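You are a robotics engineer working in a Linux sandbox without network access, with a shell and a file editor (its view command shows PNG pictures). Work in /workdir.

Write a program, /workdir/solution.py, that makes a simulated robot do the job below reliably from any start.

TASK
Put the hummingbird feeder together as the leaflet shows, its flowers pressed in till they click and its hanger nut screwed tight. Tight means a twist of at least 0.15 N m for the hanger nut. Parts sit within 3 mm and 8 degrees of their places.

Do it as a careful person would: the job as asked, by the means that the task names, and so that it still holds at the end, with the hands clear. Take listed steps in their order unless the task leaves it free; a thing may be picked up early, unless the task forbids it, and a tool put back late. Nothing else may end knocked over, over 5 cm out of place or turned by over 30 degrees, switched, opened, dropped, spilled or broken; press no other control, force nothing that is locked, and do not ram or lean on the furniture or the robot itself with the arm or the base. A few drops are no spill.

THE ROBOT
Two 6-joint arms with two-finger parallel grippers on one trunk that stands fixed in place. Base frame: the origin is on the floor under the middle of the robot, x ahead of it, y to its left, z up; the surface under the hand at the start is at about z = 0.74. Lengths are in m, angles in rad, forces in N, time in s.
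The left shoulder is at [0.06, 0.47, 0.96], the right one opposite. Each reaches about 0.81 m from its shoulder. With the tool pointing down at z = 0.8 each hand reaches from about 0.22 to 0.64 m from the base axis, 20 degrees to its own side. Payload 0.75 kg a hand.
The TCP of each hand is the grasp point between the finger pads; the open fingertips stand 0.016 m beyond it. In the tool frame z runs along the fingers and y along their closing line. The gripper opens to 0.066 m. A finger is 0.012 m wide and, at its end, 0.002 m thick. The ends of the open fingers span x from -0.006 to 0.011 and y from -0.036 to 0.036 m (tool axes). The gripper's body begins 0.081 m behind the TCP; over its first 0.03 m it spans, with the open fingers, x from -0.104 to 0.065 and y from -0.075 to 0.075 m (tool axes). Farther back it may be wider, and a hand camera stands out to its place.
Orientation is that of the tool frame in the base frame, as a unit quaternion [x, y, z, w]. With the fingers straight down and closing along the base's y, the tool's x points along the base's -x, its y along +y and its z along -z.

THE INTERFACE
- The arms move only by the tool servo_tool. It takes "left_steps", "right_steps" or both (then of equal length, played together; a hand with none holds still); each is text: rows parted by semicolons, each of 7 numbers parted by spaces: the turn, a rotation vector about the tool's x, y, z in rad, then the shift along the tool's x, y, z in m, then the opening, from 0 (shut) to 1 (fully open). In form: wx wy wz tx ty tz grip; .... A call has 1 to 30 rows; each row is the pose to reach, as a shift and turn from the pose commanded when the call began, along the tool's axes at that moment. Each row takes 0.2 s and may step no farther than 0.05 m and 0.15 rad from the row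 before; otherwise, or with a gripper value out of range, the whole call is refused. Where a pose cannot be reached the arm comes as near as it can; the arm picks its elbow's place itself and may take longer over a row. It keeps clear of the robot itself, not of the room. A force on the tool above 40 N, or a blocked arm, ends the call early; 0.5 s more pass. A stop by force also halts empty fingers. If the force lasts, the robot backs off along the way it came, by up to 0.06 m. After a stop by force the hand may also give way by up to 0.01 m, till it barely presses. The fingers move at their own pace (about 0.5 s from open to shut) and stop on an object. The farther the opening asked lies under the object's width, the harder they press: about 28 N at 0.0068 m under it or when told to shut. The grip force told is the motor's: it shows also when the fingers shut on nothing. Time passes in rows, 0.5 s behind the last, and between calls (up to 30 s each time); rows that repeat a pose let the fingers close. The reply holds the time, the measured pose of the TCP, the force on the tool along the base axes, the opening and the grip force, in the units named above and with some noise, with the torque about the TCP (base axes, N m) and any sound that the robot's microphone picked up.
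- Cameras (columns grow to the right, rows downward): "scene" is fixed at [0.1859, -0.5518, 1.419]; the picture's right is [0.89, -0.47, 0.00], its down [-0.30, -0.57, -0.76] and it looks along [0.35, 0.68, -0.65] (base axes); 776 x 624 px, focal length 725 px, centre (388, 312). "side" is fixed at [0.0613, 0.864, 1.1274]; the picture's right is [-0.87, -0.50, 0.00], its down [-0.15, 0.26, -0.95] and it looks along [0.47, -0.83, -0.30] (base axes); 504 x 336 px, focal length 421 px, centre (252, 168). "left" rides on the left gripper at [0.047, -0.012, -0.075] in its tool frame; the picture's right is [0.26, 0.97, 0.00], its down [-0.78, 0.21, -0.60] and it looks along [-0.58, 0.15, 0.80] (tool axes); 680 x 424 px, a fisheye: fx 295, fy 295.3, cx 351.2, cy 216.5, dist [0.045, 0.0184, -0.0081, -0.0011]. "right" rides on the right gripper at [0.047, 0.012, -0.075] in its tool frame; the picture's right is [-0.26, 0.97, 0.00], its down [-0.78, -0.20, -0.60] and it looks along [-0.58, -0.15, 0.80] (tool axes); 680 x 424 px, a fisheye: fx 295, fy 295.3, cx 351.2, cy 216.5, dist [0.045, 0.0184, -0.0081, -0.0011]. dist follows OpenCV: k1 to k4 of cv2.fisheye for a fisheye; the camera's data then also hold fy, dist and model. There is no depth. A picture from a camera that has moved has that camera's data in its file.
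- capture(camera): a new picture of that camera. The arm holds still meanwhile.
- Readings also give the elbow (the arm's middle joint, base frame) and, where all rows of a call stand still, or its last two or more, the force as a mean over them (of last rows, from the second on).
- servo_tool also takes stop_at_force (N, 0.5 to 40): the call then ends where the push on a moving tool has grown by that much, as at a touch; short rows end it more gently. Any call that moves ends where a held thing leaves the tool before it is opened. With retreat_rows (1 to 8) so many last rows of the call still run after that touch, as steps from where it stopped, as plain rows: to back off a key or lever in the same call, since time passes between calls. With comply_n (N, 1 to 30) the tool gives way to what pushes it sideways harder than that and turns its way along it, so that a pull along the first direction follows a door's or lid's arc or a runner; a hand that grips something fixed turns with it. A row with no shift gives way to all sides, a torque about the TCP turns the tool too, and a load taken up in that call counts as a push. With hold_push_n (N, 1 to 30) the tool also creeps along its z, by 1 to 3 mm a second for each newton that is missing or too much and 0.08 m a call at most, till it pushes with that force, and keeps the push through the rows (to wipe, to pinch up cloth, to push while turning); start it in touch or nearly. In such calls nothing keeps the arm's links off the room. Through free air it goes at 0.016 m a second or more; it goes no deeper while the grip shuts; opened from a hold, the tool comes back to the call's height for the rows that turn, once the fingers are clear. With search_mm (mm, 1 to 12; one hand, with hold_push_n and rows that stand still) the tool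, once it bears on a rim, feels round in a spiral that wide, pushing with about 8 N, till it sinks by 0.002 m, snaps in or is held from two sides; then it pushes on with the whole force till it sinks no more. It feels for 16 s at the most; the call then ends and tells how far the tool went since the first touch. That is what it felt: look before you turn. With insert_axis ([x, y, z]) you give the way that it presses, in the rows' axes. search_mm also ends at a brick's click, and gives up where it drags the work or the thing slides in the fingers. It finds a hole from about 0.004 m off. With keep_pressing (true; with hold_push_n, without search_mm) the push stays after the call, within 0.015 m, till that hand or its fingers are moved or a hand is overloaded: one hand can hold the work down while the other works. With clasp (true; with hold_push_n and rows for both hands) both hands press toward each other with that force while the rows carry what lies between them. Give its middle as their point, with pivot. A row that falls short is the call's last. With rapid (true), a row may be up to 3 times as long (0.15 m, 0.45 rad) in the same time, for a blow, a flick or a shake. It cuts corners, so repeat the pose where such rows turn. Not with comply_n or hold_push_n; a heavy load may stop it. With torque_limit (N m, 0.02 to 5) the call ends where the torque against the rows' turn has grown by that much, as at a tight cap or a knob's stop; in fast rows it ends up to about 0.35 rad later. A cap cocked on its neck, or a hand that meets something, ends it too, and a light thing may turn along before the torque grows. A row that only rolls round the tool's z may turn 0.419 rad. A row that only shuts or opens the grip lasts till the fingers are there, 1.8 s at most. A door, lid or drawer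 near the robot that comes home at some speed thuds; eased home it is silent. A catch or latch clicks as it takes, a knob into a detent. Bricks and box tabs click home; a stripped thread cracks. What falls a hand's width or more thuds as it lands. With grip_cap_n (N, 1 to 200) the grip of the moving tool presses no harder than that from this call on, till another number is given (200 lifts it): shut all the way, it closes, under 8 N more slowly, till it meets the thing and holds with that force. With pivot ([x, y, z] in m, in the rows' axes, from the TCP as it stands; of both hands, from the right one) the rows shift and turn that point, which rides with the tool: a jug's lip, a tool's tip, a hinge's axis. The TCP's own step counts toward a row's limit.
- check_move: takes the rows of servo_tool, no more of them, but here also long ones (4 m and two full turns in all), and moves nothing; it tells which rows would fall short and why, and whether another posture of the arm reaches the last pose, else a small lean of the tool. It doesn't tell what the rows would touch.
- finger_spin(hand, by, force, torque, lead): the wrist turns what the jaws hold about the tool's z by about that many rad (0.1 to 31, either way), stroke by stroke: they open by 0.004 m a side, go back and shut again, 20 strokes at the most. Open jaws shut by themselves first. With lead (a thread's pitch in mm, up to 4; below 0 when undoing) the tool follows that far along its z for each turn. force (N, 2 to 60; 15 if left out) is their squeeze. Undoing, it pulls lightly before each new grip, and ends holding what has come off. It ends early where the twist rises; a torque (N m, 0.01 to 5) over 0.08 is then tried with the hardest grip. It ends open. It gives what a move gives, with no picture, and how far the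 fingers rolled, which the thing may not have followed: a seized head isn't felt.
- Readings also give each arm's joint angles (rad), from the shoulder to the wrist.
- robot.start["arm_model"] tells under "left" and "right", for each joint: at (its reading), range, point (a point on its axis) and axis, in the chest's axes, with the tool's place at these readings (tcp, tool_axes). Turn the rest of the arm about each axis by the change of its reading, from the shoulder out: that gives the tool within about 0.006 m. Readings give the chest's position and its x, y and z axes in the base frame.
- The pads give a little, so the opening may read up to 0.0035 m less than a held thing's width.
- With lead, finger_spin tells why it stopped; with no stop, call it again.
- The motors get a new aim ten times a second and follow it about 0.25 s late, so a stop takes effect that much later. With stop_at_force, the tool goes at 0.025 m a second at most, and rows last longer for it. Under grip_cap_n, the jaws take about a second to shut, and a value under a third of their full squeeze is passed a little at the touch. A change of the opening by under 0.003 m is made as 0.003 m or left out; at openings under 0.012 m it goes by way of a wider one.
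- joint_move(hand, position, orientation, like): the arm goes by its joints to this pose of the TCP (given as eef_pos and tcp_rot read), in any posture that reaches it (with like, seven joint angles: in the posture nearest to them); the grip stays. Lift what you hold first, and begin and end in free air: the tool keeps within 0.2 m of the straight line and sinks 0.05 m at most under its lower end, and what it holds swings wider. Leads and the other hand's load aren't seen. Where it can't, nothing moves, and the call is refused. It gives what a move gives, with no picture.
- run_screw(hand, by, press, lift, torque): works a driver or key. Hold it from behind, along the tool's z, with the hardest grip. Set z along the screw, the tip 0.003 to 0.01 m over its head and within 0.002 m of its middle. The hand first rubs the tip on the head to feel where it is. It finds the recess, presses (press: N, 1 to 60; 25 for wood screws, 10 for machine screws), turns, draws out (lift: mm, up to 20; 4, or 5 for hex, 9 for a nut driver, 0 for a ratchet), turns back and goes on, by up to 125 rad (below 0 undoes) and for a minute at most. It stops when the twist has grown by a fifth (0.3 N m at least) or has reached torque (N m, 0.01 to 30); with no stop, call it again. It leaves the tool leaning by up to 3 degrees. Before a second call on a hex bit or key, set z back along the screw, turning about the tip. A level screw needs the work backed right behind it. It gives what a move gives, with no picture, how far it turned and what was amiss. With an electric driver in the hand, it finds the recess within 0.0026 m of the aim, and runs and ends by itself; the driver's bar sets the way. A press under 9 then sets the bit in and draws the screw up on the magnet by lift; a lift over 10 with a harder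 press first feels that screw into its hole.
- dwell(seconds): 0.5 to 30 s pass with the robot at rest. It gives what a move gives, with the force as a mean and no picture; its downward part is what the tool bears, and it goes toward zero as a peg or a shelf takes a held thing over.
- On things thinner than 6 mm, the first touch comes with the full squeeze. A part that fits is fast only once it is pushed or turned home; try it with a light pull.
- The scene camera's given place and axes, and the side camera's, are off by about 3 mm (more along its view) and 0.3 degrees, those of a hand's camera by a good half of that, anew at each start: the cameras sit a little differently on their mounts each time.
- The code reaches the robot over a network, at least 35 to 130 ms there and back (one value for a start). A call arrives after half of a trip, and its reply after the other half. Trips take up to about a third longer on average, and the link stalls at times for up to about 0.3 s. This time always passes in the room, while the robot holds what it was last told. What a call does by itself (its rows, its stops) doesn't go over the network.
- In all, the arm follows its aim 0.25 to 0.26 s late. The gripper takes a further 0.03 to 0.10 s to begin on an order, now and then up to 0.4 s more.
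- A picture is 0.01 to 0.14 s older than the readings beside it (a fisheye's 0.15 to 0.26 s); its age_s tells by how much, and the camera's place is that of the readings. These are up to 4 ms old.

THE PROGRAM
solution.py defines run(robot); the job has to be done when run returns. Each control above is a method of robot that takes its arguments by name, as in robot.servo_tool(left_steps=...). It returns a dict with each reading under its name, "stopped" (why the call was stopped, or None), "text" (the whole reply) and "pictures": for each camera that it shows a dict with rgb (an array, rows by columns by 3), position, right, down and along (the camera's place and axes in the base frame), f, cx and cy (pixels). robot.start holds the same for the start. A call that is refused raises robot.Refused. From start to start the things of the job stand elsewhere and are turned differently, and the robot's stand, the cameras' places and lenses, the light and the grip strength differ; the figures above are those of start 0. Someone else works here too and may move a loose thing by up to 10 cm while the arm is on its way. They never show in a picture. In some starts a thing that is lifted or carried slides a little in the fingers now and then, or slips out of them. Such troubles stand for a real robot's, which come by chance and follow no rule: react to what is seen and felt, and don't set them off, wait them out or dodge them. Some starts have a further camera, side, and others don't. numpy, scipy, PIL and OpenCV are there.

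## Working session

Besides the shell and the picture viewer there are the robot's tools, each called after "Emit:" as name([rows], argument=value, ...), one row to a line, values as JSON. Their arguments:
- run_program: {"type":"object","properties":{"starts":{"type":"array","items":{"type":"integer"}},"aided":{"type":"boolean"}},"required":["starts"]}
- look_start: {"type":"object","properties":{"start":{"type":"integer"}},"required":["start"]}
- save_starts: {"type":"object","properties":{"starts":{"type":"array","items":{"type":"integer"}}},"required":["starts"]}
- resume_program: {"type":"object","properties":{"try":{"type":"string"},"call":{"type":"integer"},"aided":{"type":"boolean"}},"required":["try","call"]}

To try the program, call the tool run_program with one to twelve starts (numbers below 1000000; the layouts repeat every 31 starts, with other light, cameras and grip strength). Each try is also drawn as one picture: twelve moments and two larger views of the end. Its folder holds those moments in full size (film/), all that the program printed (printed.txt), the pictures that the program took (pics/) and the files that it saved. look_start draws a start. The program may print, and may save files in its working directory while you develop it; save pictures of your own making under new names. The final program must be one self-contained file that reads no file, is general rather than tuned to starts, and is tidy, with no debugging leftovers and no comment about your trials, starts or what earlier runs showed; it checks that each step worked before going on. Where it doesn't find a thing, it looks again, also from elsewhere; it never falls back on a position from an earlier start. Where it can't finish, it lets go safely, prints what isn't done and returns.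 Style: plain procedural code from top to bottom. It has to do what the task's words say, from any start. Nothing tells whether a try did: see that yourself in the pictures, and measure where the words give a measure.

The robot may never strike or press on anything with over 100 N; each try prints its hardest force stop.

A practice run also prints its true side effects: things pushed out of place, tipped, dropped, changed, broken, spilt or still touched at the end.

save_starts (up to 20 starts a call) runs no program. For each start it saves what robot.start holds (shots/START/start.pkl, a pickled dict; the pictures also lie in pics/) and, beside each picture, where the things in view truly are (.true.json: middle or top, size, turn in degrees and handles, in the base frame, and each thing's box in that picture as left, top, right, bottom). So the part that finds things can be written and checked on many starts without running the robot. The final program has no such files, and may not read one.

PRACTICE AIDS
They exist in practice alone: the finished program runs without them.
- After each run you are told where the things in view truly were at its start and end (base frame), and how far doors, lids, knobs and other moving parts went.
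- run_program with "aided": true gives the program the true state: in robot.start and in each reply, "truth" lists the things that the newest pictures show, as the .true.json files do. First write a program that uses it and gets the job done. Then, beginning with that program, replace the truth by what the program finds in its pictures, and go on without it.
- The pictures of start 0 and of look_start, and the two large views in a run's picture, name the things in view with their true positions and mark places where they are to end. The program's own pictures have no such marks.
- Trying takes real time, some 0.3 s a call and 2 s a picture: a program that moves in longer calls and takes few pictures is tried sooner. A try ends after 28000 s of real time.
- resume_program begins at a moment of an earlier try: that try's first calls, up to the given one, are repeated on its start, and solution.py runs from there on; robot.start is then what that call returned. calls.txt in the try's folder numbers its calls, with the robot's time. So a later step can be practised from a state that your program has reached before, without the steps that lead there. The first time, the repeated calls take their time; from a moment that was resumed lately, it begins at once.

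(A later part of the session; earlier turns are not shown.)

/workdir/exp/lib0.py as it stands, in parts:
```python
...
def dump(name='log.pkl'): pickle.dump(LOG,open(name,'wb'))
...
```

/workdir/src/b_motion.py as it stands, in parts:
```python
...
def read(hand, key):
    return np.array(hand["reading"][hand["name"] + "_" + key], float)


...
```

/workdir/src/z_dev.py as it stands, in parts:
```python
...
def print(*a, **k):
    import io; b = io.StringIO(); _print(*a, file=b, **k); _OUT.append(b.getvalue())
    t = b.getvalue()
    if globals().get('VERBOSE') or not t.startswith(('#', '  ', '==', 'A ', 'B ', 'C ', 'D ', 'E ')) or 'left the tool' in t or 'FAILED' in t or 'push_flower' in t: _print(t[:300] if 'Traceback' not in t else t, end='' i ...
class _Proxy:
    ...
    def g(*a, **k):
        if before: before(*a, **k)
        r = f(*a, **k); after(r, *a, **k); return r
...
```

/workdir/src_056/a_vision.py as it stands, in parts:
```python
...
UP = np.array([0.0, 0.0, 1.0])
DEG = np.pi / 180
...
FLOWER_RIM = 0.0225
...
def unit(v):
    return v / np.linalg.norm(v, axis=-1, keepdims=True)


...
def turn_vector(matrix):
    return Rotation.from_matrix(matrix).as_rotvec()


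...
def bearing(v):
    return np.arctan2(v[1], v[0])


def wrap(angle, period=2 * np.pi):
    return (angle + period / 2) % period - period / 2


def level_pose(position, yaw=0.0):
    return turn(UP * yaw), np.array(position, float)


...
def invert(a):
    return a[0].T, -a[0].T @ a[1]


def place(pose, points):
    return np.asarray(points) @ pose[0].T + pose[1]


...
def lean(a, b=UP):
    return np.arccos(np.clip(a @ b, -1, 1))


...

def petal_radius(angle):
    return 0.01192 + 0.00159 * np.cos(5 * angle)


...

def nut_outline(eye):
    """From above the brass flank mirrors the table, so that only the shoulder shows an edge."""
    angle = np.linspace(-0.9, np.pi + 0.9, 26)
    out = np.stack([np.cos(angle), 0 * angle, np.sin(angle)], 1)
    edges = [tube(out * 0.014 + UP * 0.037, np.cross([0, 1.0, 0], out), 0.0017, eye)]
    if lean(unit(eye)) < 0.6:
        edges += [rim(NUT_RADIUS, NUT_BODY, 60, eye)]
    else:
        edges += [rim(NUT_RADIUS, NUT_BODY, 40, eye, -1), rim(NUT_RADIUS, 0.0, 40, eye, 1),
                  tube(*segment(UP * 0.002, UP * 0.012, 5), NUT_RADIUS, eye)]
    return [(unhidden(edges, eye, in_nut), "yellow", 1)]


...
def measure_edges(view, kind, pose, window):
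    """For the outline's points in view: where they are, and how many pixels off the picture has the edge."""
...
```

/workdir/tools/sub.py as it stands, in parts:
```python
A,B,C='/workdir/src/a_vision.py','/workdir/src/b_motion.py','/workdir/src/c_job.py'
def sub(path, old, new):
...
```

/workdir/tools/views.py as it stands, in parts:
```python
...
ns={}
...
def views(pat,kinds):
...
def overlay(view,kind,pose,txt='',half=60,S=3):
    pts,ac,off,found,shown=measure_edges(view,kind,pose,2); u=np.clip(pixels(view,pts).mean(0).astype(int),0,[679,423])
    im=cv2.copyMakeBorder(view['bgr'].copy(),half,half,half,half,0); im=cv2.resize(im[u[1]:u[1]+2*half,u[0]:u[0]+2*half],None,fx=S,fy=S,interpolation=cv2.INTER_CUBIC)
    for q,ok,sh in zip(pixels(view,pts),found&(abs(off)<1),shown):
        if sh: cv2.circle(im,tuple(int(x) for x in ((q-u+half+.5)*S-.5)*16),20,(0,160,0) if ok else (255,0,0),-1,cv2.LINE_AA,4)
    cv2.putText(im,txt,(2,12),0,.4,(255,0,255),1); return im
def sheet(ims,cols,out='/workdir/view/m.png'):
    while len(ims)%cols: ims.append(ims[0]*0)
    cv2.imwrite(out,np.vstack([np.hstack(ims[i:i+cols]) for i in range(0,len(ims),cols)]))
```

View /workdir/runs/056_start130/film.png

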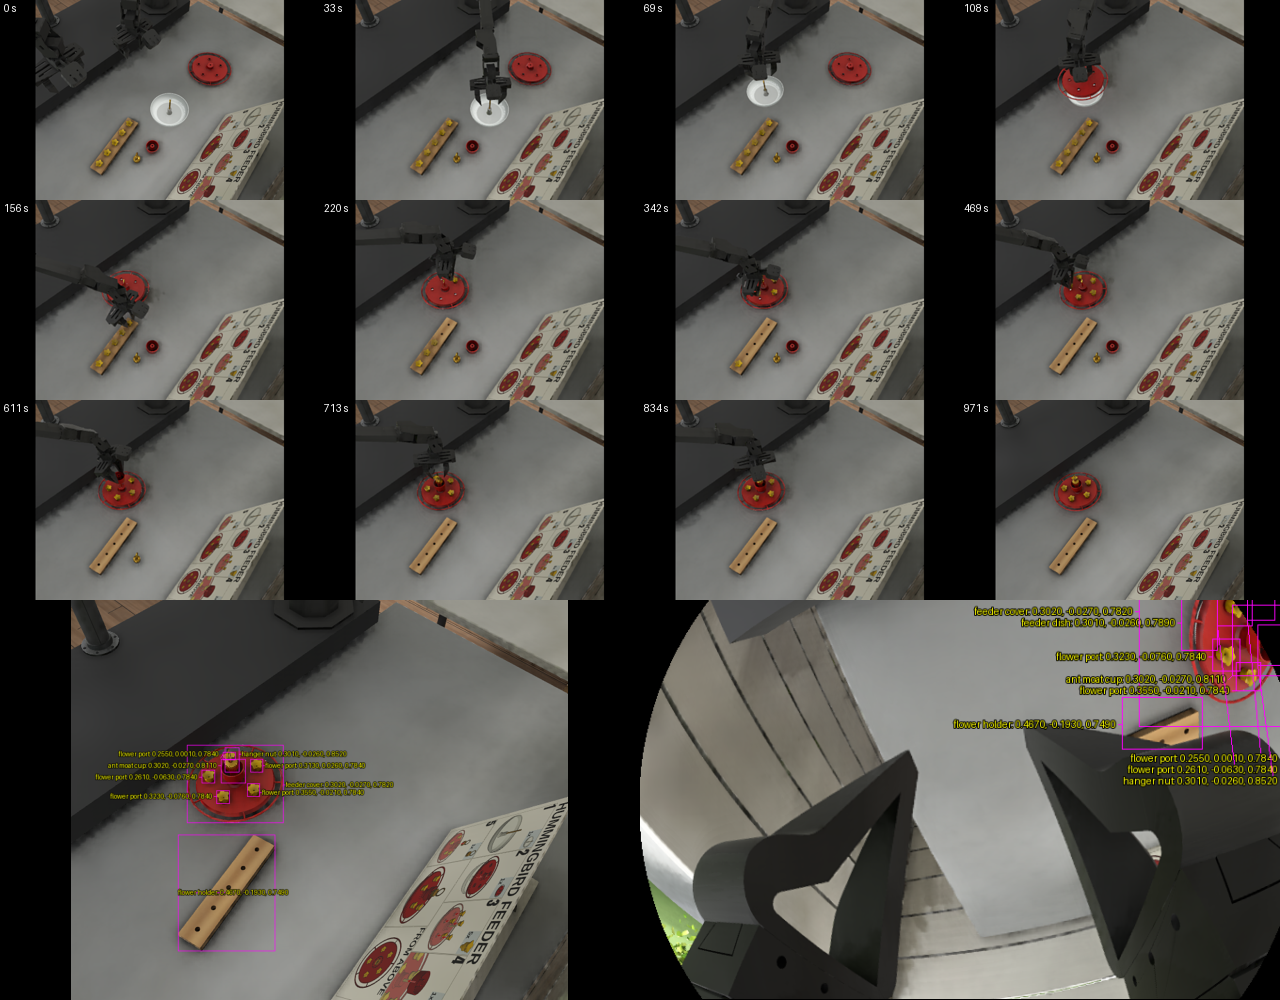

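```bash
cd /workdir && cat tools/ov.py | head -40; cat tools/views.py; grep -n "flower" runs/056_start133/dev.txt | cut -c1-150 | sed -n 1,50p
```

```text
# ov.py run out cols scale crop|- tag-prefixes...   draws fits over the run's pictures
import sys,glob,pickle,cv2,numpy as np,os
run=glob.glob('/workdir/runs/%s*'%sys.argv[1])[0]; out,cols,scale,crop=sys.argv[2],int(sys.argv[3]),float(sys.argv[4]),sys.argv[5]
V=pickle.load(open(run+'/fits.pkl','rb')); files=sorted(glob.glob(run+'/pics/*.png')); L=pickle.load(open(run+'/log.pkl','rb'))
tags=[p['tag'] for k,a,e in L if k!='start' for p in e['pics'].values()]
files=[f for f in files if not os.path.basename(f).startswith('000_')][-len(tags):]
F=dict(zip(tags,files)); ims=[]
want=[int(w) for w in sys.argv[6:]]
for t in tags:
    if want and int(t[:3]) not in want: continue
    im=cv2.imread(F[t]); x0,y0,x1,y1=(0,0,im.shape[1],im.shape[0]) if crop=='-' else map(int,crop.split(','))
    im=cv2.resize(im[y0:y1,x0:x1],None,fx=scale,fy=scale,interpolation=cv2.INTER_CUBIC if scale>1 else cv2.INTER_AREA); txt=t
    for v in V:
        if v['tag']!=t: continue
        for f in v['fits'].values():
            txt+=' %s %.2f'%(f['kind'],f['score'])
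            for uv,ok,sh in zip(f['uv'],f['ok'],f['shown']):
                p=(uv-[x0,y0]+.5)*scale-.5
                if sh and abs(p).max()<5000: cv2.circle(im,tuple(int(x) for x in np.round(p*16)),16,(0,255,0) if ok else (255,0,0),-1,cv2.LINE_AA,4)
    cv2.putText(im,txt,(3,14),0,0.45,(255,0,255),1); ims.append(im)
H=max(i.shape[0] for i in ims);W=max(i.shape[1] for i in ims)
ims=[cv2.copyMakeBorder(i,0,H-i.shape[0],0,W-i.shape[1],0) for i in ims]
while len(ims)%cols: ims.append(np.zeros_like(ims[0]))
cv2.imwrite(out,np.vstack([np.hstack(ims[i:i+cols]) for i in range(0,len(ims),cols)])); print(tags if not want else '')
# offline access to the views of dev runs
import sys,glob,pickle,json,os,cv2,numpy as np
sys.path.insert(0,'/workdir')
ns={}
exec(''.join(open('/workdir/src/%s.py'%n).read() for n in ('a_vision','b_motion','c_job')),ns)
globals().update({k:v for k,v in ns.items() if not k.startswith('__')})
np.set_printoptions(precision=1,suppress=True,linewidth=200)
def views(pat,kinds):
    for run in sorted(glob.glob('/workdir/runs/%s*'%pat)):
        try: V=pickle.load(open(run+'/fits.pkl','rb')); L=pickle.load(open(run+'/log.pkl','rb'))
        except Exception: continue
        tags=[p['tag'] for k,a,e in L if k!='start' for p in e['pics'].values()]
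        files=[f for f in sorted(glob.glob(run+'/pics/*.png')) if not os.path.basename(f).startswith('000_')][-len(tags):]
        F=dict(zip(tags,files))
        for v in V:
            for f in v['fits'].values():
                if f['kind'] in kinds and v['tag'] in F and 'scene' not in v['tag']:
                    n=int(v['tag'][:3]); h=v['tag'][4:]
                    def load(v=v,f=f):
                        p=json.load(open(F[v['tag']][:-4]+'.json')); p['rgb']=cv2.imread(F[v['tag']])[...,::-1].copy()
                        w=make_view(p); w['axes'],w['eye']=f['cam']
                        w['pivot']=w['eye']+w['axes']@(ns['np'].array(p['pivot_cam']) if 'pivot_cam' in p else pivot_cam(h))
                        w['bgr']=p['rgb'][...,::-1]
                        return w
                    yield run[14:],n,h,f,load,L
def pivot_cam(h):
    s=1 if h=='left' else -1
    A=np.array([[0.26*s,0.97,0],[-0.78,0.21*s,-0.60],[-0.58,0.15*s,0.80]])
    return A@-np.array([0.047,-0.012*s,-0.075])
def overlay(view,kind,pose,txt='',half=60,S=3):
    pts,ac,off,found,shown=measure_edges(view,kind,pose,2); u=np.clip(pixels(view,pts).mean(0).astype(int),0,[679,423])
    im=cv2.copyMakeBorder(view['bgr'].copy(),half,half,half,half,0); im=cv2.resize(im[u[1]:u[1]+2*half,u[0]:u[0]+2*half],None,fx=S,fy=S,interpolation=cv2.INTER_CUBIC)
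    for q,ok,sh in zip(pixels(view,pts),found&(abs(off)<1),shown):
        if sh: cv2.circle(im,tuple(int(x) for x in ((q-u+half+.5)*S-.5)*16),20,(0,160,0) if ok else (255,0,0),-1,cv2.LINE_AA,4)
    cv2.putText(im,txt,(2,12),0,.4,(255,0,255),1); return im
def sheet(ims,cols,out='/workdir/view/m.png'):
    while len(ims)%cols: ims.append(ims[0]*0)
    cv2.imwrite(out,np.vstack([np.hstack(ims[i:i+cols]) for i in range(0,len(ims),cols)]))
16:#83 locate flower right [515.1 -78.2 747.6] sc 0.93 true none lift 2.5 tilt [0.3 0.5]
17:#92  reach flower tilt 15 [2.5 1.4 7.4] sc 0.66
18:#95  refit flower w22.3 True d[ 1.3  2.3 -2.1] rot[-5.4  2.4  0.3] sc 0.69 / cover 
19:#98  refit flower w22.3 True d[ 1.1  2.9 -2.2] rot[-7.9  1.6 -1.1] sc 0.66 / cover 0.75
20:#100  refit flower w22.3 True d[ 1.2  2.7 -2.3] rot[-6.8  1.8 -0.2] sc 0.69 / cover 0.69
22:#117  lowered flower True end [1.2 0.1 0.8]
24:#125 locate flower right [ 506.  -126.1  747.1] sc 0.24 0.81 0.29 true none lift -0.3 tilt [0.3 0.6]
25:#134  reach flower tilt 8 [ 2.9 -0.6  8.1] sc 0.72
26:#137  refit flower w23.0 True d[ 0.9  1.2 -0.5] rot[-5.2  3.4 -1.7] sc 0.73 / cover 
27:#140  refit flower w23.0 True d[ 1.3  1.4 -1.3] rot[-6.4  3.5 -2.9] sc 0.69 / cover 0.74
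28:#142  refit flower w23.0 True d[ 1.4  1.4 -1.7] rot[-5.8  3.6 -2.2] sc 0.71 / cover 0.60
30:#151  lowered flower False end [ 1.  -0.2  9.3]
31:#156  refit flower w23.0 True d[ 1.4  1.4 -1.8] rot[-6.5  3.  -3.8] sc 0.66 / cover 0.64
33:#161  lowered flower False end [0.8 0.2 9.3]
34:#166  refit flower w23.0 True d[ 1.3  1.4 -1.8] rot[-6.4  2.9 -3.4] sc 0.63 / cover 0.62
36:#173  lowered flower False end [ 2.6  0.4 10.3]
37:#178  refit flower w23.0 True d[ 1.1  1.7 -1.7] rot[-7.3  2.6 -4.1] sc 0.63 / cover 0.64
39:#184  lowered flower False end [ 1.3 -1.2  9.7]
40:#189  refit flower w23.0 True d[ 1.6  1.7 -2.3] rot[-7.4  3.2 -4.3] sc 0.62 / cover 0.60
42:#194  lowered flower False end [1.6 0.1 8.6]
43:#199  refit flower w23.0 True d[ 1.3  1.5 -1.7] rot[-6.7  3.1 -3.8] sc 0.67 / cover 0.64
45:#210  lowered flower False end [1.6 1.3 8.5]
46:#215  refit flower w23.0 True d[ 1.6  1.4 -2.1] rot[-6.4  3.4 -4.1] sc 0.66 / cover 0.67
48:#223  lowered flower False end [-0.4  0.8  9.7]
49:#228  refit flower w23.0 True d[ 1.6  1.5 -2.3] rot[-7.   3.1 -5.2] sc 0.65 / cover 0.64
51:#233  lowered flower False end [ 1.4 -0.6 10.4]
52:#238  refit flower w23.0 True d[ 1.5  1.3 -1.8] rot[-5.7  3.5 -3.6] sc 0.62 / cover 0.63
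54:#249  lowered flower True end [1.8 0.  2.9]
56:#257 locate flower right [ 499.5 -173.6  745.1] sc 0.24 0.94 true none lift 0.6 tilt [0.6 0.5]
57:#265  reach flower tilt 8 [3.1 1.  8.1] sc 0.77
58:#268  refit flower w22.8 True d[ 1.   2.5 -1.1] rot[-8.8  2.6 -1. ] sc 0.72 / cover 
59:#271  refit flower w22.8 True d[ 0.6  2.4 -0.4] rot[-8.3  2.1 -0.7] sc 0.75 / cover 0.71
60:#273  refit flower w22.8 True d[ 1.   2.6 -1. ] rot[-8.6  2.8  0.2] sc 0.75 / cover 0.54
62:#280  lowered flower True end [2.  0.8 2. ]
64:#288 locate flower right [ 492.4 -220.9  747.2] sc 0.12 0.88 0.26 true none lift 0.3 tilt [0.3 0.5]
65:#296  reach flower tilt 3 [2.2 0.4 8.8] sc 0.81
66:#299  refit flower w23.0 True d[-0.3 -0.5 -0. ] rot[-0.   0.   0.6] sc 0.64 / cover 
67:#302  refit flower w22.8 True d[-0.9 -0.4 -0.1] rot[0.1 0.  3.7] sc 0.61 / cover 0.72
68:#304  refit flower w22.8 True d[-1.  -0.6 -0.1] rot[0.2 0.  4.2] sc 0.64 / cover 0.56
70:#315  lowered flower True end [ 1.2 -0.1  0.4]
72:#323 locate flower right [ 484.6 -268.6  746.8] sc 0.14 0.87 true none lift 0.7 tilt [0.5 0.7]
73:#331  reach flower tilt 8 [3.4 0.6 8.3] sc 0.77
74:#334  refit flower w22.8 True d[ 1.1  2.9 -0.9] rot[-9.   3.   0.2] sc 0.62 / cover 
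75:#337  refit flower w22.8 True d[ 1.8  2.5 -1.7] rot[-7.1  4.5  2.2] sc 0.68 / cover 0.61
76:#339  refit flower w22.8 True d[ 1.6  2.8 -2.1] rot[-8.2  3.1  0.1] sc 0.63 / cover 0.64
78:#345  lowered flower True end [ 0.7 -0.2  1.5]
81:   seated? flower 0 True 0.83
82:   seated? flower 1 True 0.83 0.90
83:   seated? flower 2 True 0.83 0.90 0.85
84:   seated? flower 3 True 0.83 0.90 0.85 0.88
```

Emit:
run_program(starts=[130,133], aided=true)

```text
start 130: the program ran to its end; ended at 844 s after 575 calls; force stops 0; side effects: none; picture: runs/057_start130/film.png
truly, at the start (base frame, m): feeder dish middle [0.521, 0.058, 0.789], turned -74.0 degrees; feeder cover middle [0.499, 0.366, 0.755], turned -69.0 degrees; ant moat cup middle [0.58, -0.104, 0.754], turned -103.0 degrees; flower port middle [0.45, -0.099, 0.761], turned -77.0 degrees; flower port middle [0.46, -0.145, 0.761], turned -77.0 degrees; flower port middle [0.47, -0.191, 0.761], turned -77.0 degrees; flower port middle [0.48, -0.237, 0.761], turned -77.0 degrees; flower port middle [0.491, -0.283, 0.761], turned -77.0 degrees; hanger nut middle [0.57, -0.176, 0.766], turned -62.0 degrees; flower holder middle [0.47, -0.191, 0.749], turned -77.0 degrees
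truly, at the end (base frame, m): feeder dish middle [0.319, -0.011, 0.789], turned -89.0 degrees; feeder cover middle [0.319, -0.012, 0.782], turned -118.0 degrees; ant moat cup middle [0.319, -0.012, 0.811], turned -115.0 degrees; flower port middle [0.329, 0.041, 0.784], turned -46.0 degrees; flower port middle [0.373, -0.004, 0.784], turned -45.0 degrees; flower port middle [0.272, 0.013, 0.784], turned -46.0 degrees; flower port middle [0.343, -0.06, 0.784], turned -46.0 degrees; flower port middle [0.281, -0.05, 0.784], turned -45.0 degrees; hanger nut middle [0.319, -0.011, 0.852], turned -39.0 degrees; flower holder middle [0.465, -0.194, 0.749], turned -78.0 degrees
PROBE start rel 52 dish -96
PROBE  0.45/52/-86 0.45/52/-87 0.55/50/-87
The feeder is put together.
END rel 50 dish -89

start 133: the program ran to its end; ended at 810 s after 545 calls; force stops 0; side effects: none; picture: runs/057_start133/film.png
truly, at the start (base frame, m): feeder dish middle [0.499, 0.145, 0.789], turned -91.0 degrees; feeder cover middle [0.518, 0.379, 0.755], turned -91.0 degrees; ant moat cup middle [0.609, -0.116, 0.754], turned -105.0 degrees; flower port middle [0.513, -0.08, 0.761], turned -98.0 degrees; flower port middle [0.506, -0.126, 0.761], turned -98.0 degrees; flower port middle [0.5, -0.173, 0.761], turned -98.0 degrees; flower port middle [0.493, -0.219, 0.761], turned -98.0 degrees; flower port middle [0.487, -0.266, 0.761], turned -98.0 degrees; hanger nut middle [0.655, -0.216, 0.766], turned -118.0 degrees; flower holder middle [0.5, -0.173, 0.749], turned -98.0 degrees
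truly, at the end (base frame, m): feeder dish middle [0.314, -0.009, 0.789], turned -120.0 degrees; feeder cover middle [0.314, -0.009, 0.782], turned -145.0 degrees; ant moat cup middle [0.314, -0.009, 0.811], turned -122.0 degrees; flower port middle [0.346, 0.034, 0.784], turned -69.0 degrees; flower port middle [0.283, 0.035, 0.784], turned -73.0 degrees; flower port middle [0.365, -0.026, 0.784], turned -73.0 degrees; flower port middle [0.262, -0.025, 0.784], turned -71.0 degrees; flower port middle [0.313, -0.063, 0.784], turned -76.0 degrees; hanger nut middle [0.314, -0.009, 0.852], turned -171.0 degrees; flower holder middle [0.498, -0.175, 0.749], turned -98.0 degrees
PROBE start rel -46 dish -114
PROBE  0.30/-46/-114 0.31/-47/-114 0.49/-47/-115 0.49/-49/-115 0.53/-51/-116
The feeder is put together.
END rel -51 dish -120
```

```bash
cd /workdir && for s in 130 133; do echo == $s; grep -E "refit flower|hover|lowered|reach flower" runs/057_start$s/dev.txt | cut -c1-170 | head -60; done
```

```text
== 130
#65  hover est [  0.7   4.5 103.6] tilt 1.4 true [ 0.7  5.3 99. ] tilt 2 ERR cover [-0.  -0.8  4.6]
#82  lowered cover True end [-2.4  0.4  0.1]
#102  reach flower tilt 12 [3.4 1.8 7.6] sc 0.66
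#105  refit flower w23.1 True d[ 0.2  2.8 -1.1] rot[-8.9  1.9 -1.2] sc 0.72 / cover 
#108  refit flower w23.1 True d[ 0.5  2.8 -1.4] rot[-9.1  2.5 -0.8] sc 0.69 / cover 0.75
#110  refit flower w23.1 True d[ 0.6  2.8 -1.6] rot[-8.7  2.3 -0.5] sc 0.75 / cover 0.69
#110  hover est [ 3.1  0.8 34.5] tilt 0.6 true [ 2.3  0.7 32. ] tilt 4 ERR flower [0.7 0.2 2.5]
#123  lowered flower True end [ 2.3 -0.7  1.3]
#139  reach flower tilt 10 [3.9 0.8 8.4] sc 0.79
#142  refit flower w23.1 True d[1.1 1.3 0. ] rot[-5.   3.8 -1.1] sc 0.68 / cover 
#145  refit flower w23.1 True d[ 0.2 -0.   0.1] rot[-0.2  0.1 -0.6] sc 0.77 / cover 0.71
#147  refit flower w23.1 True d[0.3 0.1 0. ] rot[-0.3  0.  -1.5] sc 0.73 / cover 0.55
#147  hover est [ 2.3 -1.4 34.5] tilt 0.5 true [ 0.  -0.7 33. ] tilt 2 ERR flower [ 2.3 -0.7  1.5]
#153  lowered flower True end [1.4 0.2 1.1]
#175  reach flower tilt 7 [ 2.1 -0.   9.3] sc 0.71
#178  refit flower w22.9 True d[-0.1 -0.4  0. ] rot[0.  0.1 0.4] sc 0.66 / cover 
#181  refit flower w22.9 True d[ 1.4  1.1 -1.7] rot[-5.2  3.4 -2.6] sc 0.67 / cover 0.69
#183  refit flower w22.9 True d[ 1.7  1.1 -2.4] rot[-5.7  3.1 -3.1] sc 0.57 / cover 0.67
#183  hover est [ 3.3 -0.8 35. ] tilt 0.6 true [ 2.7 -2.3 31. ] tilt 6 ERR flower [0.6 1.5 4. ]
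#194  lowered flower False end [ 0.2 -0.6 10.3]
#199  refit flower w22.9 True d[-0.4 -0.5 -0. ] rot[0.1 0.1 1. ] sc 0.60 / cover 0.67
#199  hover est [ 5.1 -2.1 32.7] tilt 5.9 true [ 5.2 -1.2 30. ] tilt 7 ERR flower [-0.1 -0.9  2.7]
#210  lowered flower True end [ 0.4  0.4 -0.4]
#228  reach flower tilt 8 [3.8 0.3 7.1] sc 0.78
#231  refit flower w22.5 True d[ 0.1 -0.3 -0. ] rot[0.  0.  0.8] sc 0.64 / cover 
#234  refit flower w22.5 True d[ 0.  -0.4 -0. ] rot[-0.   0.1  0.3] sc 0.68 / cover 0.61
#236  refit flower w22.5 True d[-0.  -0.4 -0.1] rot[0.  0.  0.6] sc 0.78 / cover 0.58
#236  hover est [ 3.7 -0.6 35.4] tilt 0.2 true [ 1.2 -0.1 35. ] tilt 0 ERR flower [ 2.4 -0.4  0.4]
#243  lowered flower True end [3.5 1.2 0.2]
#261  reach flower tilt 8 [2.8 1.1 9. ] sc 0.74
#264  refit flower w21.8 True d[ 0.4  4.3 -4. ] rot[-11.5   1.   -1. ] sc 0.73 / cover 
#267  refit flower w21.6 True d[ 1.1  4.9 -5.3] rot[-13.    0.6  -1.8] sc 0.72 / cover 0.72
#269  refit flower w21.6 True d[ 0.8  5.1 -4.7] rot[-13.3   1.   -0.7] sc 0.66 / cover 0.55
#269  hover est [ 3.4 -0.2 34.2] tilt 0.6 true [ 3.8 -0.6 32. ] tilt 4 ERR flower [-0.4  0.5  2.2]
#275  lowered flower False end [ 1.7 -0.7  8. ]
#280  refit flower w21.6 True d[ 1.   4.9 -4.8] rot[-12.5   1.3  -1.3] sc 0.64 / cover 0.59
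#280  hover est [ 3.2 -1.3 35.7] tilt 0.6 true [ 4.9 -1.6 33. ] tilt 5 ERR flower [-1.7  0.3  2.7]
#294  lowered flower True end [0.3 0.1 1.5]
#326  hover est [-0.1 -1.  67.6] tilt 1.3 true [-0.9 -0.4 66. ] tilt 1 ERR cup [ 0.8 -0.6  1.6]
#333  lowered cup True end [-1.  -1.2  1. ]
#359  hover est [ 2.2  3.1 32.6] tilt 0.3 true [ 0.1  4.5 31. ] tilt 1 ERR nut [ 2.1 -1.4  1.6]
#366  lowered nut True end [ 2.8 -0.8  1. ]
== 133
#63  hover est [  2.5   5.  105.5] tilt 0.1 true [  2.1   5.7 105. ] tilt 0 ERR cover [ 0.3 -0.7  0.5]
#71  lowered cover True end [-1.5  0.2  0.3]
#91  reach flower tilt 15 [1.5 0.3 8. ] sc 0.73
#94  refit flower w23.0 True d[-0.5 -0.3  0.2] rot[0.5 0.1 2.4] sc 0.69 / cover 
#97  refit flower w23.0 True d[-0.4  0.  -0. ] rot[1.2 0.1 4.6] sc 0.63 / cover 0.73
#99  refit flower w23.0 True d[-0.3 -0.1 -0. ] rot[1.5 0.  6. ] sc 0.63 / cover 0.67
#99  hover est [ 3.3 -0.7 31.4] tilt 0.2 true [ 0.8 -0.3 31. ] tilt 3 ERR flower [ 2.5 -0.4  0.4]
#106  lowered flower True end [ 1.8 -0.4  0.4]
#123  reach flower tilt 7 [2.6 1.1 8.2] sc 0.61 0.08
#126  refit flower w23.0 True d[ 1.2  1.3 -1.2] rot[-5.9  2.7 -2.3] sc 0.64 / cover 
#129  refit flower w23.0 True d[ 1.5  1.5 -1.7] rot[-7.1  2.9 -4. ] sc 0.67 / cover 0.74
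#131  refit flower w23.0 True d[-0.1 -0.3 -0.1] rot[-0.1  0.  -0.6] sc 0.68 / cover 0.62
#131  hover est [ 2.5 -4.5 20.9] tilt 7.4 true [ 1.5 -3.4 19. ] tilt 7 ERR flower [ 1.  -1.1  1.9]
#139  lowered flower True end [0.8 0.  0.2]
#157  reach flower tilt 8 [ 4.2 -0.6  7.8] sc 0.73
#160  refit flower w22.8 True d[-0.1 -0.2 -0. ] rot[0.  0.1 0.3] sc 0.67 / cover 
#163  refit flower w21.2 True d[0.7 7.9 1.6] rot[-20.    1.3   3.4] sc 0.69 / cover 0.71
#165  refit flower w21.2 True d[0.8 7.9 1.5] rot[-20.3   1.7   4.4] sc 0.68 / cover 0.45
#165  hover est [ 0.8 -3.3 31.1] tilt 0.9 true [-0.4 -2.7 31. ] tilt 1 ERR flower [ 1.2 -0.6  0.1]
#172  lowered flower True end [ 1.4 -0.3  0.3]
#189  reach flower tilt 8 [ 3.4 -0.2  8.4] sc 0.82
#192  refit flower w23.0 True d[ 0.2 -0.2 -0. ] rot[-0.   0.   0.1] sc 0.65 / cover 
#195  refit flower w23.0 True d[ 0.2 -0.2 -0.1] rot[0.1 0.1 0.7] sc 0.59 / cover 0.69
#197  refit flower w23.0 True d[ 0.2 -0.2 -0.1] rot[0.1 0.  0.8] sc 0.64 / cover 0.64
#197  hover est [ 3.9 -2.2 25.1] tilt 0.6 true [ 3.9 -3.3 24. ] tilt 1 ERR flower [-0.   1.1  1.1]
#203  lowered flower True end [ 1.5 -0.   1.5]
#219  reach flower tilt 8 [2.7 1.  7.8] sc 0.76
#222  refit flower w22.5 True d[ 0.7  2.8 -2.1] rot[-9.5  1.7 -1.5] sc 0.73 / cover 
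#225  refit flower w22.5 True d[ 0.8  2.8 -2.2] rot[-9.3  1.5 -1.9] sc 0.71 / cover 0.62
#227  refit flower w22.5 True d[ 1.   2.5 -2.6] rot[-7.6  2.  -0.1] sc 0.70 / cover 0.55
#227  hover est [ 3.1 -0.3 34.8] tilt 1.9 true [ 2.3  0.8 32. ] tilt 5 ERR flower [ 0.8 -1.1  2.8]
#237  lowered flower False end [1.8 0.6 8. ]
#242  refit flower w22.5 True d[ 1.   2.8 -2.8] rot[-8.8  1.9 -0.2] sc 0.66 / cover 0.49
#242  hover est [ 3.3  2.6 35.1] tilt 1.5 true [ 3.2  1.3 32. ] tilt 4 ERR flower [0.2 1.3 3.1]
#252  lowered flower True end [0.5 1.5 2.7]
#278  hover est [ 3.4 -1.7 64.8] tilt 0.5 true [ 1.7 -1.5 64. ] tilt 0 ERR cup [ 1.8 -0.2  0.8]
#285  lowered cup True end [-0.2  0.1  1.3]
#309  hover est [ 4.3 -2.  30.5] tilt 0.3 true [ 2.6 -1.  27. ] tilt 4 ERR nut [ 1.7 -1.   3.5]
#316  lowered nut True end [ 0.7 -0.5  3.1]
```

```bash
cd /workdir && cat > tools/held.py <<'EOF'
from views import *
ims=[]
want={'057_start130':(110,147,183,199,236,269),'057_start133':(131,165,227)}
for pat,ns_ in want.items():
    for run,n,h,f,load,L in views(pat,('free flower',)):
        if n in ns_:
            v=load()
            ims.append(overlay(v,'free flower',f['pose'],'%s %d %.2f'%(run[-3:],n,f['score']),half=65,S=3))
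sheet(ims,3)
EOF
cd tools && timeout 120 python3 held.py </dev/null
```

```text
(no output)
```

View /workdir/view/m.png

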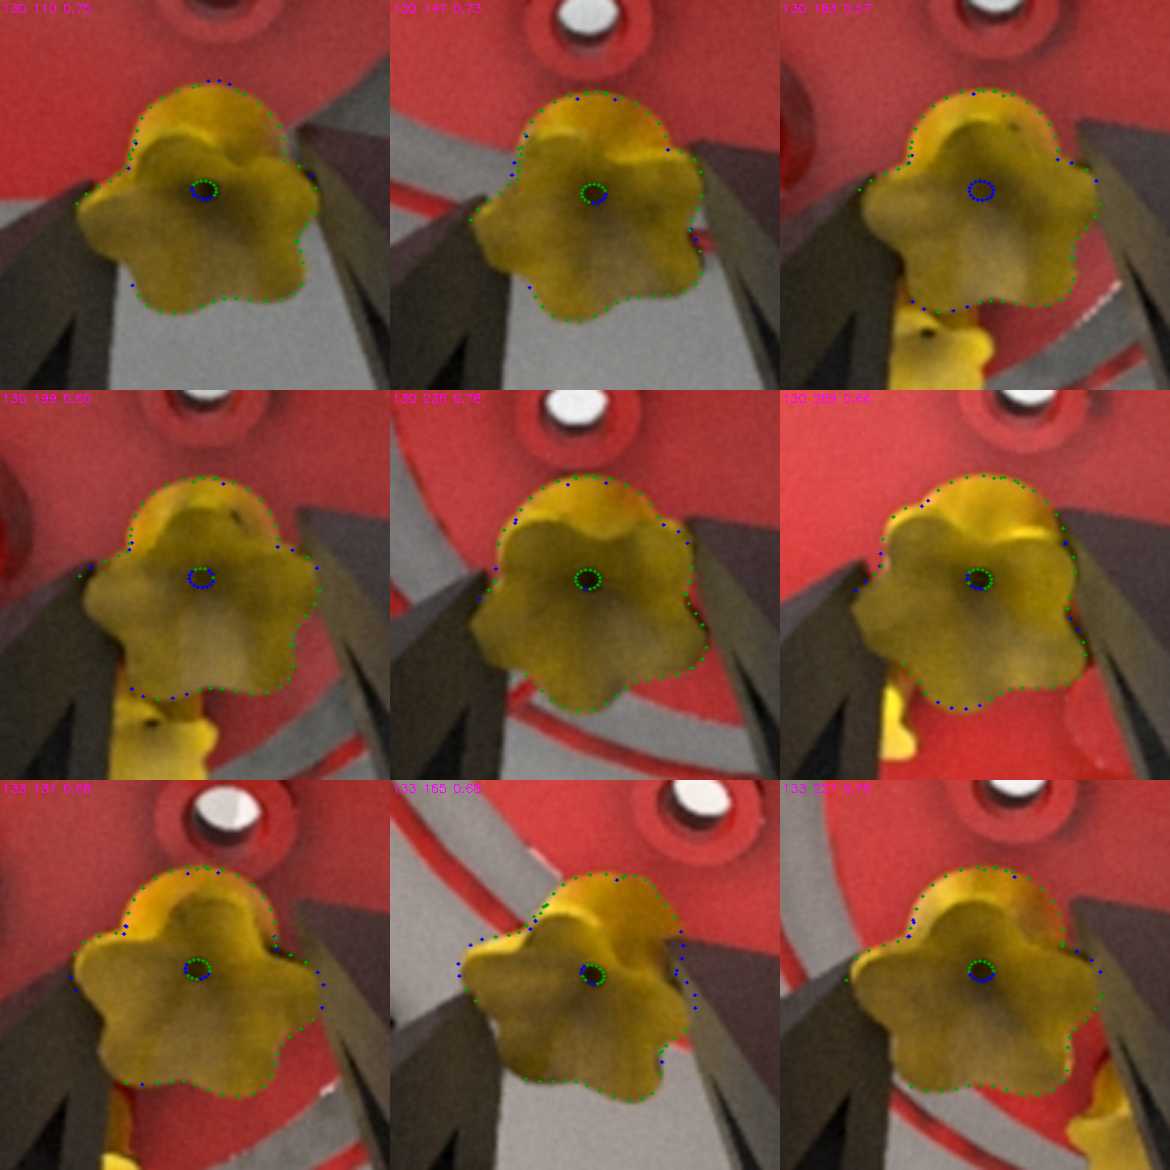

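```bash
cd /workdir && cat > tools/held2.py <<'EOF'
from views import *
import re
# first look after each lift of a flower from the holder: it is upright in the world unless it has slid
S=[]
for pat in ('056','057','055','054','052'):
    for run in sorted(glob.glob('/workdir/runs/%s*'%pat)):
        lines=open(run+'/dev.txt').read().split('\n'); want={}
        for i,l in enumerate(lines):
            if 'reach flower' in l and 'FAILED' not in l:
                for j in (1,2,3):
                    m=re.match(r'#(\d+)  refit flower w([\d.]+)',lines[i+j]) if i+j<len(lines) else None
                    if m: want[int(m.group(1))]=(float(m.group(2)),j)
        for r,n,h,f,load,L in views(run[14:],('free flower',)):
            if n in want:
                v=load(); v.pop('bgr')
                S.append((r,n,want[n],f['pose'],{k:(x.astype(np.float16) if k=='rgb' else x) for k,x in v.items() if k in('axes','eye','focal','centre','dist','hidden','petal','pivot')}))
print(len(S)); pickle.dump(S,open('/tmp/held.pkl','wb'))
EOF
cd tools && timeout 500 python3 held2.py </dev/null; ls -la /tmp/held.pkl
```

```text
132
-rw-r--r-- 1 agent agent 304553848 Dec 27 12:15 /tmp/held.pkl
```

```bash
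cd /workdir && cat > tools/held3.py <<'EOF'
from views import *
S=pickle.load(open('/tmp/held.pkl','rb'))
def toolaxes(v,h='right'):
    s=-1
    A=np.array([[0.26*s,0.97,0],[-0.78,0.21*s,-0.60],[-0.58,0.15*s,0.80]])
    return v['axes']@Rotation.from_matrix(A).as_matrix()
def loose(v,p,slack=(0.12,0.2,0.008,0.008)):
    top=place(p,UP*FLOWER_RIM); g=level_pose(top-UP*FLOWER_RIM,bearing(p[0][:,0]))
    r=ns['fit'](v,'free flower',g,slack,(22,16,10,6,4,3,2,2),top)
    T=toolaxes(v)
    return r,turn_vector(r['pose'][0]@g[0].T)@T/DEG,(place(r['pose'],UP*FLOWER_RIM)-v['eye'])@T*1e3
if __name__=='__main__':
  for r,n,(w,j),p,v in S:
    if j==1:
        res,rot,top=loose(v,p)
        print(r[-3:],n,w,'rot',rot[:2],'top',top+[47,12,-75],'%.2f'%res['score'])
EOF
cd tools && timeout 500 python3 held3.py </dev/null
```

```text
130 109 23.3 rot [-3.7  2.8] top [ 6.2 -0.7 11.4] 0.76
130 148 23.1 rot [-3.9  3.6] top [ 5.1 -0.5 12.3] 0.66
130 181 22.9 rot [-9.4  3.8] top [ 5.4 -0.9 10.7] 0.69
130 229 23.1 rot [-1.   4.6] top [ 4.1 -0.6 10.9] 0.71
130 261 22.9 rot [-4.2  4. ] top [ 6.2 -0.3 10.5] 0.72
131 98 23.0 rot [0.1 5.9] top [0.6 1.2 7.8] 0.66
131 131 23.0 rot [2.3 3. ] top [0.7 1.2 8.2] 0.57
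131 181 22.7 rot [-0.7  4.5] top [2.  2.4 8.5] 0.59
131 214 22.7 rot [-1.3  2.3] top [ 3.2  0.3 10.5] 0.69
131 256 22.7 rot [-4.2  3.9] top [ 3.7  0.5 10.3] 0.77
132 100 22.8 rot [2.5 7. ] top [-0.8  1.9 12.9] 0.60
132 143 23.2 rot [-4.5  1.8] top [ 2.6 -2.4 13.5] 0.69
132 185 23.2 rot [-1.   1.8] top [ 2.3 -2.3 12. ] 0.82
132 220 22.7 rot [-5.7  3.2] top [ 2.5 -2.2 11.8] 0.70
132 250 23.2 rot [-0.8  1.8] top [ 2.  -2.4 14.2] 0.68
133 95 22.3 rot [-4.8  2.3] top [ 5.5 -1.   6.5] 0.70
133 137 23.0 rot [-4.6  3.9] top [ 4.7 -1.9  8.9] 0.73
133 268 22.8 rot [-8.5  2.9] top [ 5.5 -2.1  8.3] 0.73
133 299 23.0 rot [-3.2  2.4] top [ 4.2 -2.1  8.9] 0.65
133 334 22.8 rot [-8.8  3. ] top [ 5.6 -1.8  8.8] 0.62
134 96 23.1 rot [-3.9  1.8] top [ 0.4 -1.  11.3] 0.71
134 138 22.6 rot [ 0.4 -0.2] top [ 1.  -0.8 12. ] 0.69
134 175 23.1 rot [-3.1  2.9] top [ 0.3 -0.9 12.1] 0.67
134 207 22.6 rot [-1.8  2.7] top [-0.6 -0.8 11.7] 0.75
134 239 22.6 rot [-0.1  2.1] top [ 1.3 -0.7 12.6] 0.77
135 114 22.9 rot [2.8 2.9] top [ 1.4 -0.2  9. ] 0.61
135 148 22.9 rot [-5.3  1.5] top [ 2.1 -0.5 10.9] 0.73
135 185 23.1 rot [-1.7  3. ] top [ 1.6 -0.5 11.9] 0.63
135 224 22.6 rot [-4.7  4.3] top [-0.4 -0.7 13.9] 0.74
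135 283 22.9 rot [-4.4  3.1] top [ 1.5 -1.  12. ] 0.77
130 105 23.1 rot [-7.8  2.4] top [ 5.4 -0.5  9.4] 0.72
130 142 23.1 rot [-4.3  4.2] top [ 6.1 -0.6 11.3] 0.66
130 178 22.9 rot [-4.8  3.7] top [ 4.3 -0.9 11.3] 0.65
130 231 22.5 rot [-2.2  4.3] top [ 5.9 -0.6  9.3] 0.64
130 264 21.8 rot [-11.1   1.3] top [ 5.2 -0.1  8.1] 0.72
133 94 23.0 rot [-3.3  2.7] top [ 3.4 -1.9  8.8] 0.69
133 126 23.0 rot [-5.5  3.3] top [ 5.1 -2.1  8.3] 0.60
133 160 22.8 rot [-3.9  3.6] top [ 6.1 -1.9  8.5] 0.67
133 192 23.0 rot [-2.8  4. ] top [ 5.4 -1.7  9.5] 0.64
133 222 22.5 rot [-9.1  1.8] top [ 5.1 -2.   7.1] 0.73
153 110 23.2 rot [1.1 2.8] top [ 2.7 -2.   9.8] 0.78
153 142 22.8 rot [-0.8  2.1] top [ 2.1 -1.8 11.3] 0.78
153 180 23.2 rot [-2.6  4.1] top [ 2.8 -2.2  9.6] 0.76
153 212 23.2 rot [-2.   3.2] top [ 1.8 -2.2  7.7] 0.83
```

```bash
cd /workdir && cat > tools/held4.py <<'EOF'
from held3 import *
from collections import defaultdict
R=defaultdict(list)
for r,n,(w,j),p,v in S:
    res,rot,top=loose(v,p)
    if abs(rot[0]+1.5)>2.5: continue
    res,rot,top=loose(v,p,(0.002,0.2,0.008,0.008)); pose=res['pose']
    pts,ac,off,found,shown=measure_edges(v,'free flower',pose,3)
    q=place(invert(pose),pts); e=place(invert(pose),v['eye']); mm=off/np.linalg.norm(ac,axis=1)*1e3
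    ang=wrap(np.arctan2(q[:,1],q[:,0])-bearing(e))/DEG; rad=np.hypot(q[:,0],q[:,1])
    for a,z,rr,m,f in zip(ang,q[:,2],rad,mm,found):
        if f:
            g='hole' if rr<.002 else 'petal' if z>.02 else 'barrel foot' if z<.0096 else 'barrel'
            R[g,int(np.floor((a+22.5)%360/45))*45].append(m)
    R['top z',0].append(top[2]-75); R['lean',0].append(lean(unit(e))/DEG)
for k in sorted(R): print(k,len(R[k]),'%.2f +- %.2f'%(np.median(R[k]),np.std(R[k])))
EOF
cd tools && timeout 500 python3 held4.py </dev/null
```

```text
('barrel', 90) 176 0.29 +- 0.22
('barrel', 270) 101 0.17 +- 0.50
('barrel foot', 0) 368 0.04 +- 0.24
('barrel foot', 45) 398 0.06 +- 0.25
('barrel foot', 90) 197 0.25 +- 0.31
('barrel foot', 270) 164 0.23 +- 0.42
('barrel foot', 315) 397 0.11 +- 0.27
('hole', 0) 173 -0.10 +- 0.17
('hole', 45) 175 -0.17 +- 0.16
('hole', 90) 169 -0.29 +- 0.23
('hole', 135) 127 -0.11 +- 0.19
('hole', 180) 82 -0.01 +- 0.13
('hole', 225) 89 -0.06 +- 0.16
('hole', 270) 163 -0.10 +- 0.22
('hole', 315) 175 -0.07 +- 0.17
('lean', 0) 89 31.50 +- 5.31
('petal', 0) 27 0.45 +- 0.29
('petal', 45) 392 -0.08 +- 0.39
('petal', 90) 207 -0.22 +- 0.37
('petal', 135) 313 -0.11 +- 0.19
('petal', 180) 531 0.01 +- 0.16
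('petal', 225) 524 -0.00 +- 0.22
('petal', 270) 496 -0.17 +- 0.42
('petal', 315) 389 -0.27 +- 0.48
('top z', 0) 89 9.88 +- 2.06
```

```bash
cd /workdir && cat > tools/held5.py <<'EOF'
from held3 import *
src=open('/workdir/src/a_vision.py').read()
a=src.index('def petal_radius'); b=src.index('def nut_outline')
def variant(**k):
    t=src[a:b]
    for o,n in k.get('subs',()):
        assert o in t,o
        t=t.replace(o,n)
    exec(t,ns)
    rows=[]
    for r,n,(w,j),p,v in S[::2]:
        res,rot,top=loose(v,p); rows.append([*rot[:2],top[2]-75,res['score']])
    rows=np.array(rows); med=np.median(rows,0); mad=np.median(abs(rows-med),0)*1.48
    print(k.get('subs'),'med %.1f %.1f %.1f %.3f'%tuple(med),'sd %.1f %.1f %.1f'%tuple(mad[:3]),flush=True)
import sys
for subs in eval(sys.argv[1]): variant(subs=subs)
EOF
cd tools && time timeout 560 python3 held5.py "[(), [('0.00865','0.00885')], [('0.00865','0.0090')], [('rim(0.00865, 0.0094','rim(0.00865, 0.0090')], [('rim(0.00865, 0.0094','rim(0.00865, 0.0098')], [('0.00135, 0.0169','0.0012, 0.0169')], [('0.00135, 0.0169','0.0012, 0.0165')], [('0.00135, 0.0169','0.0012, 0.0173')], [('0.00159','0.0018')], [('0.00159','0.0014')], [('-= 0.0017','-= 0.001')], [('-= 0.0017','-= 0.0025')]]" </dev/null
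```

```text
() med -1.0 2.4 9.8 0.701 sd 2.9 2.0 2.3
[('0.00865', '0.00885')] med -0.8 1.6 10.5 0.733 sd 3.0 1.6 2.5
[('0.00865', '0.0090')] med -0.7 1.3 11.0 0.739 sd 2.9 1.6 2.5
[('rim(0.00865, 0.0094', 'rim(0.00865, 0.0090')] med -1.0 1.8 10.5 0.693 sd 2.9 1.8 2.4
[('rim(0.00865, 0.0094', 'rim(0.00865, 0.0098')] med -1.3 3.0 9.4 0.709 sd 3.0 2.1 2.3
[('0.00135, 0.0169', '0.0012, 0.0169')] med -0.9 2.3 9.8 0.722 sd 3.0 2.0 2.3
[('0.00135, 0.0169', '0.0012, 0.0165')] med -1.1 2.3 10.0 0.706 sd 2.9 1.8 2.2
[('0.00135, 0.0169', '0.0012, 0.0173')] med -0.5 1.7 9.9 0.708 sd 2.8 2.2 2.4
[('0.00159', '0.0018')] med -1.0 2.7 10.0 0.697 sd 2.8 2.1 2.2
[('0.00159', '0.0014')] med -1.6 2.2 10.0 0.699 sd 3.4 2.0 2.1
[('-= 0.0017', '-= 0.001')] med -0.7 1.0 9.9 0.720 sd 2.9 1.8 2.4
[('-= 0.0017', '-= 0.0025')] med -1.0 3.2 10.0 0.692 sd 2.8 2.6 2.3
real	0m19.216s
user	0m19.090s
sys	0m0.264s
```

```bash
cd /workdir/tools && timeout 560 python3 held5.py "[[('0.00865',b),('0.00135, 0.0169','0.0012, %s'%hz),('-= 0.0017','-= %s'%d),('0.01192',p)] for b in ('0.0088','0.009') for hz in (0.0169,0.0172) for d in (0.0005,0.001) for p in ('0.01192','0.0118')]" </dev/null
```

```text
[('0.00865', '0.0088'), ('0.00135, 0.0169', '0.0012, 0.0169'), ('-= 0.0017', '-= 0.0005'), ('0.01192', '0.01192')] med -0.4 -0.0 10.3 0.758 sd 2.6 1.3 2.2
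[('0.00865', '0.0088'), ('0.00135, 0.0169', '0.0012, 0.0169'), ('-= 0.0017', '-= 0.0005'), ('0.01192', '0.0118')] med -0.1 -0.4 9.9 0.762 sd 2.7 1.4 2.1
[('0.00865', '0.0088'), ('0.00135, 0.0169', '0.0012, 0.0169'), ('-= 0.0017', '-= 0.001'), ('0.01192', '0.01192')] med -0.7 0.6 10.3 0.757 sd 2.7 1.4 2.4
[('0.00865', '0.0088'), ('0.00135, 0.0169', '0.0012, 0.0169'), ('-= 0.0017', '-= 0.001'), ('0.01192', '0.0118')] med -0.3 0.3 9.9 0.760 sd 2.7 1.3 2.3
[('0.00865', '0.0088'), ('0.00135, 0.0169', '0.0012, 0.0172'), ('-= 0.0017', '-= 0.0005'), ('0.01192', '0.01192')] med -0.4 -0.2 10.4 0.747 sd 2.6 1.3 2.2
[('0.00865', '0.0088'), ('0.00135, 0.0169', '0.0012, 0.0172'), ('-= 0.0017', '-= 0.0005'), ('0.01192', '0.0118')] med 0.2 -0.7 10.0 0.751 sd 2.6 1.2 2.1
[('0.00865', '0.0088'), ('0.00135, 0.0169', '0.0012, 0.0172'), ('-= 0.0017', '-= 0.001'), ('0.01192', '0.01192')] med -0.4 0.4 10.3 0.740 sd 2.7 1.5 2.3
[('0.00865', '0.0088'), ('0.00135, 0.0169', '0.0012, 0.0172'), ('-= 0.0017', '-= 0.001'), ('0.01192', '0.0118')] med -0.1 0.1 9.9 0.749 sd 2.7 1.3 2.3
[('0.00865', '0.009'), ('0.00135, 0.0169', '0.0012, 0.0169'), ('-= 0.0017', '-= 0.0005'), ('0.01192', '0.01192')] med -0.0 -0.6 10.9 0.774 sd 2.6 1.7 2.2
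[('0.00865', '0.009'), ('0.00135, 0.0169', '0.0012, 0.0169'), ('-= 0.0017', '-= 0.0005'), ('0.01192', '0.0118')] med 0.2 -1.0 10.4 0.778 sd 3.0 1.8 2.3
[('0.00865', '0.009'), ('0.00135, 0.0169', '0.0012, 0.0169'), ('-= 0.0017', '-= 0.001'), ('0.01192', '0.01192')] med -0.2 0.1 10.9 0.764 sd 2.7 1.3 2.2
[('0.00865', '0.009'), ('0.00135, 0.0169', '0.0012, 0.0169'), ('-= 0.0017', '-= 0.001'), ('0.01192', '0.0118')] med 0.0 -0.4 10.5 0.773 sd 2.7 1.6 2.3
[('0.00865', '0.009'), ('0.00135, 0.0169', '0.0012, 0.0172'), ('-= 0.0017', '-= 0.0005'), ('0.01192', '0.01192')] med 0.3 -0.7 10.9 0.760 sd 2.7 1.3 2.3
[('0.00865', '0.009'), ('0.00135, 0.0169', '0.0012, 0.0172'), ('-= 0.0017', '-= 0.0005'), ('0.01192', '0.0118')] med 0.2 -1.1 10.5 0.764 sd 2.8 1.6 2.3
[('0.00865', '0.009'), ('0.00135, 0.0169', '0.0012, 0.0172'), ('-= 0.0017', '-= 0.001'), ('0.01192', '0.01192')] med -0.1 0.0 11.0 0.739 sd 2.8 1.4 2.2
[('0.00865', '0.009'), ('0.00135, 0.0169', '0.0012, 0.0172'), ('-= 0.0017', '-= 0.001'), ('0.01192', '0.0118')] med 0.1 -0.5 10.6 0.750 sd 2.6 1.4 2.3
```

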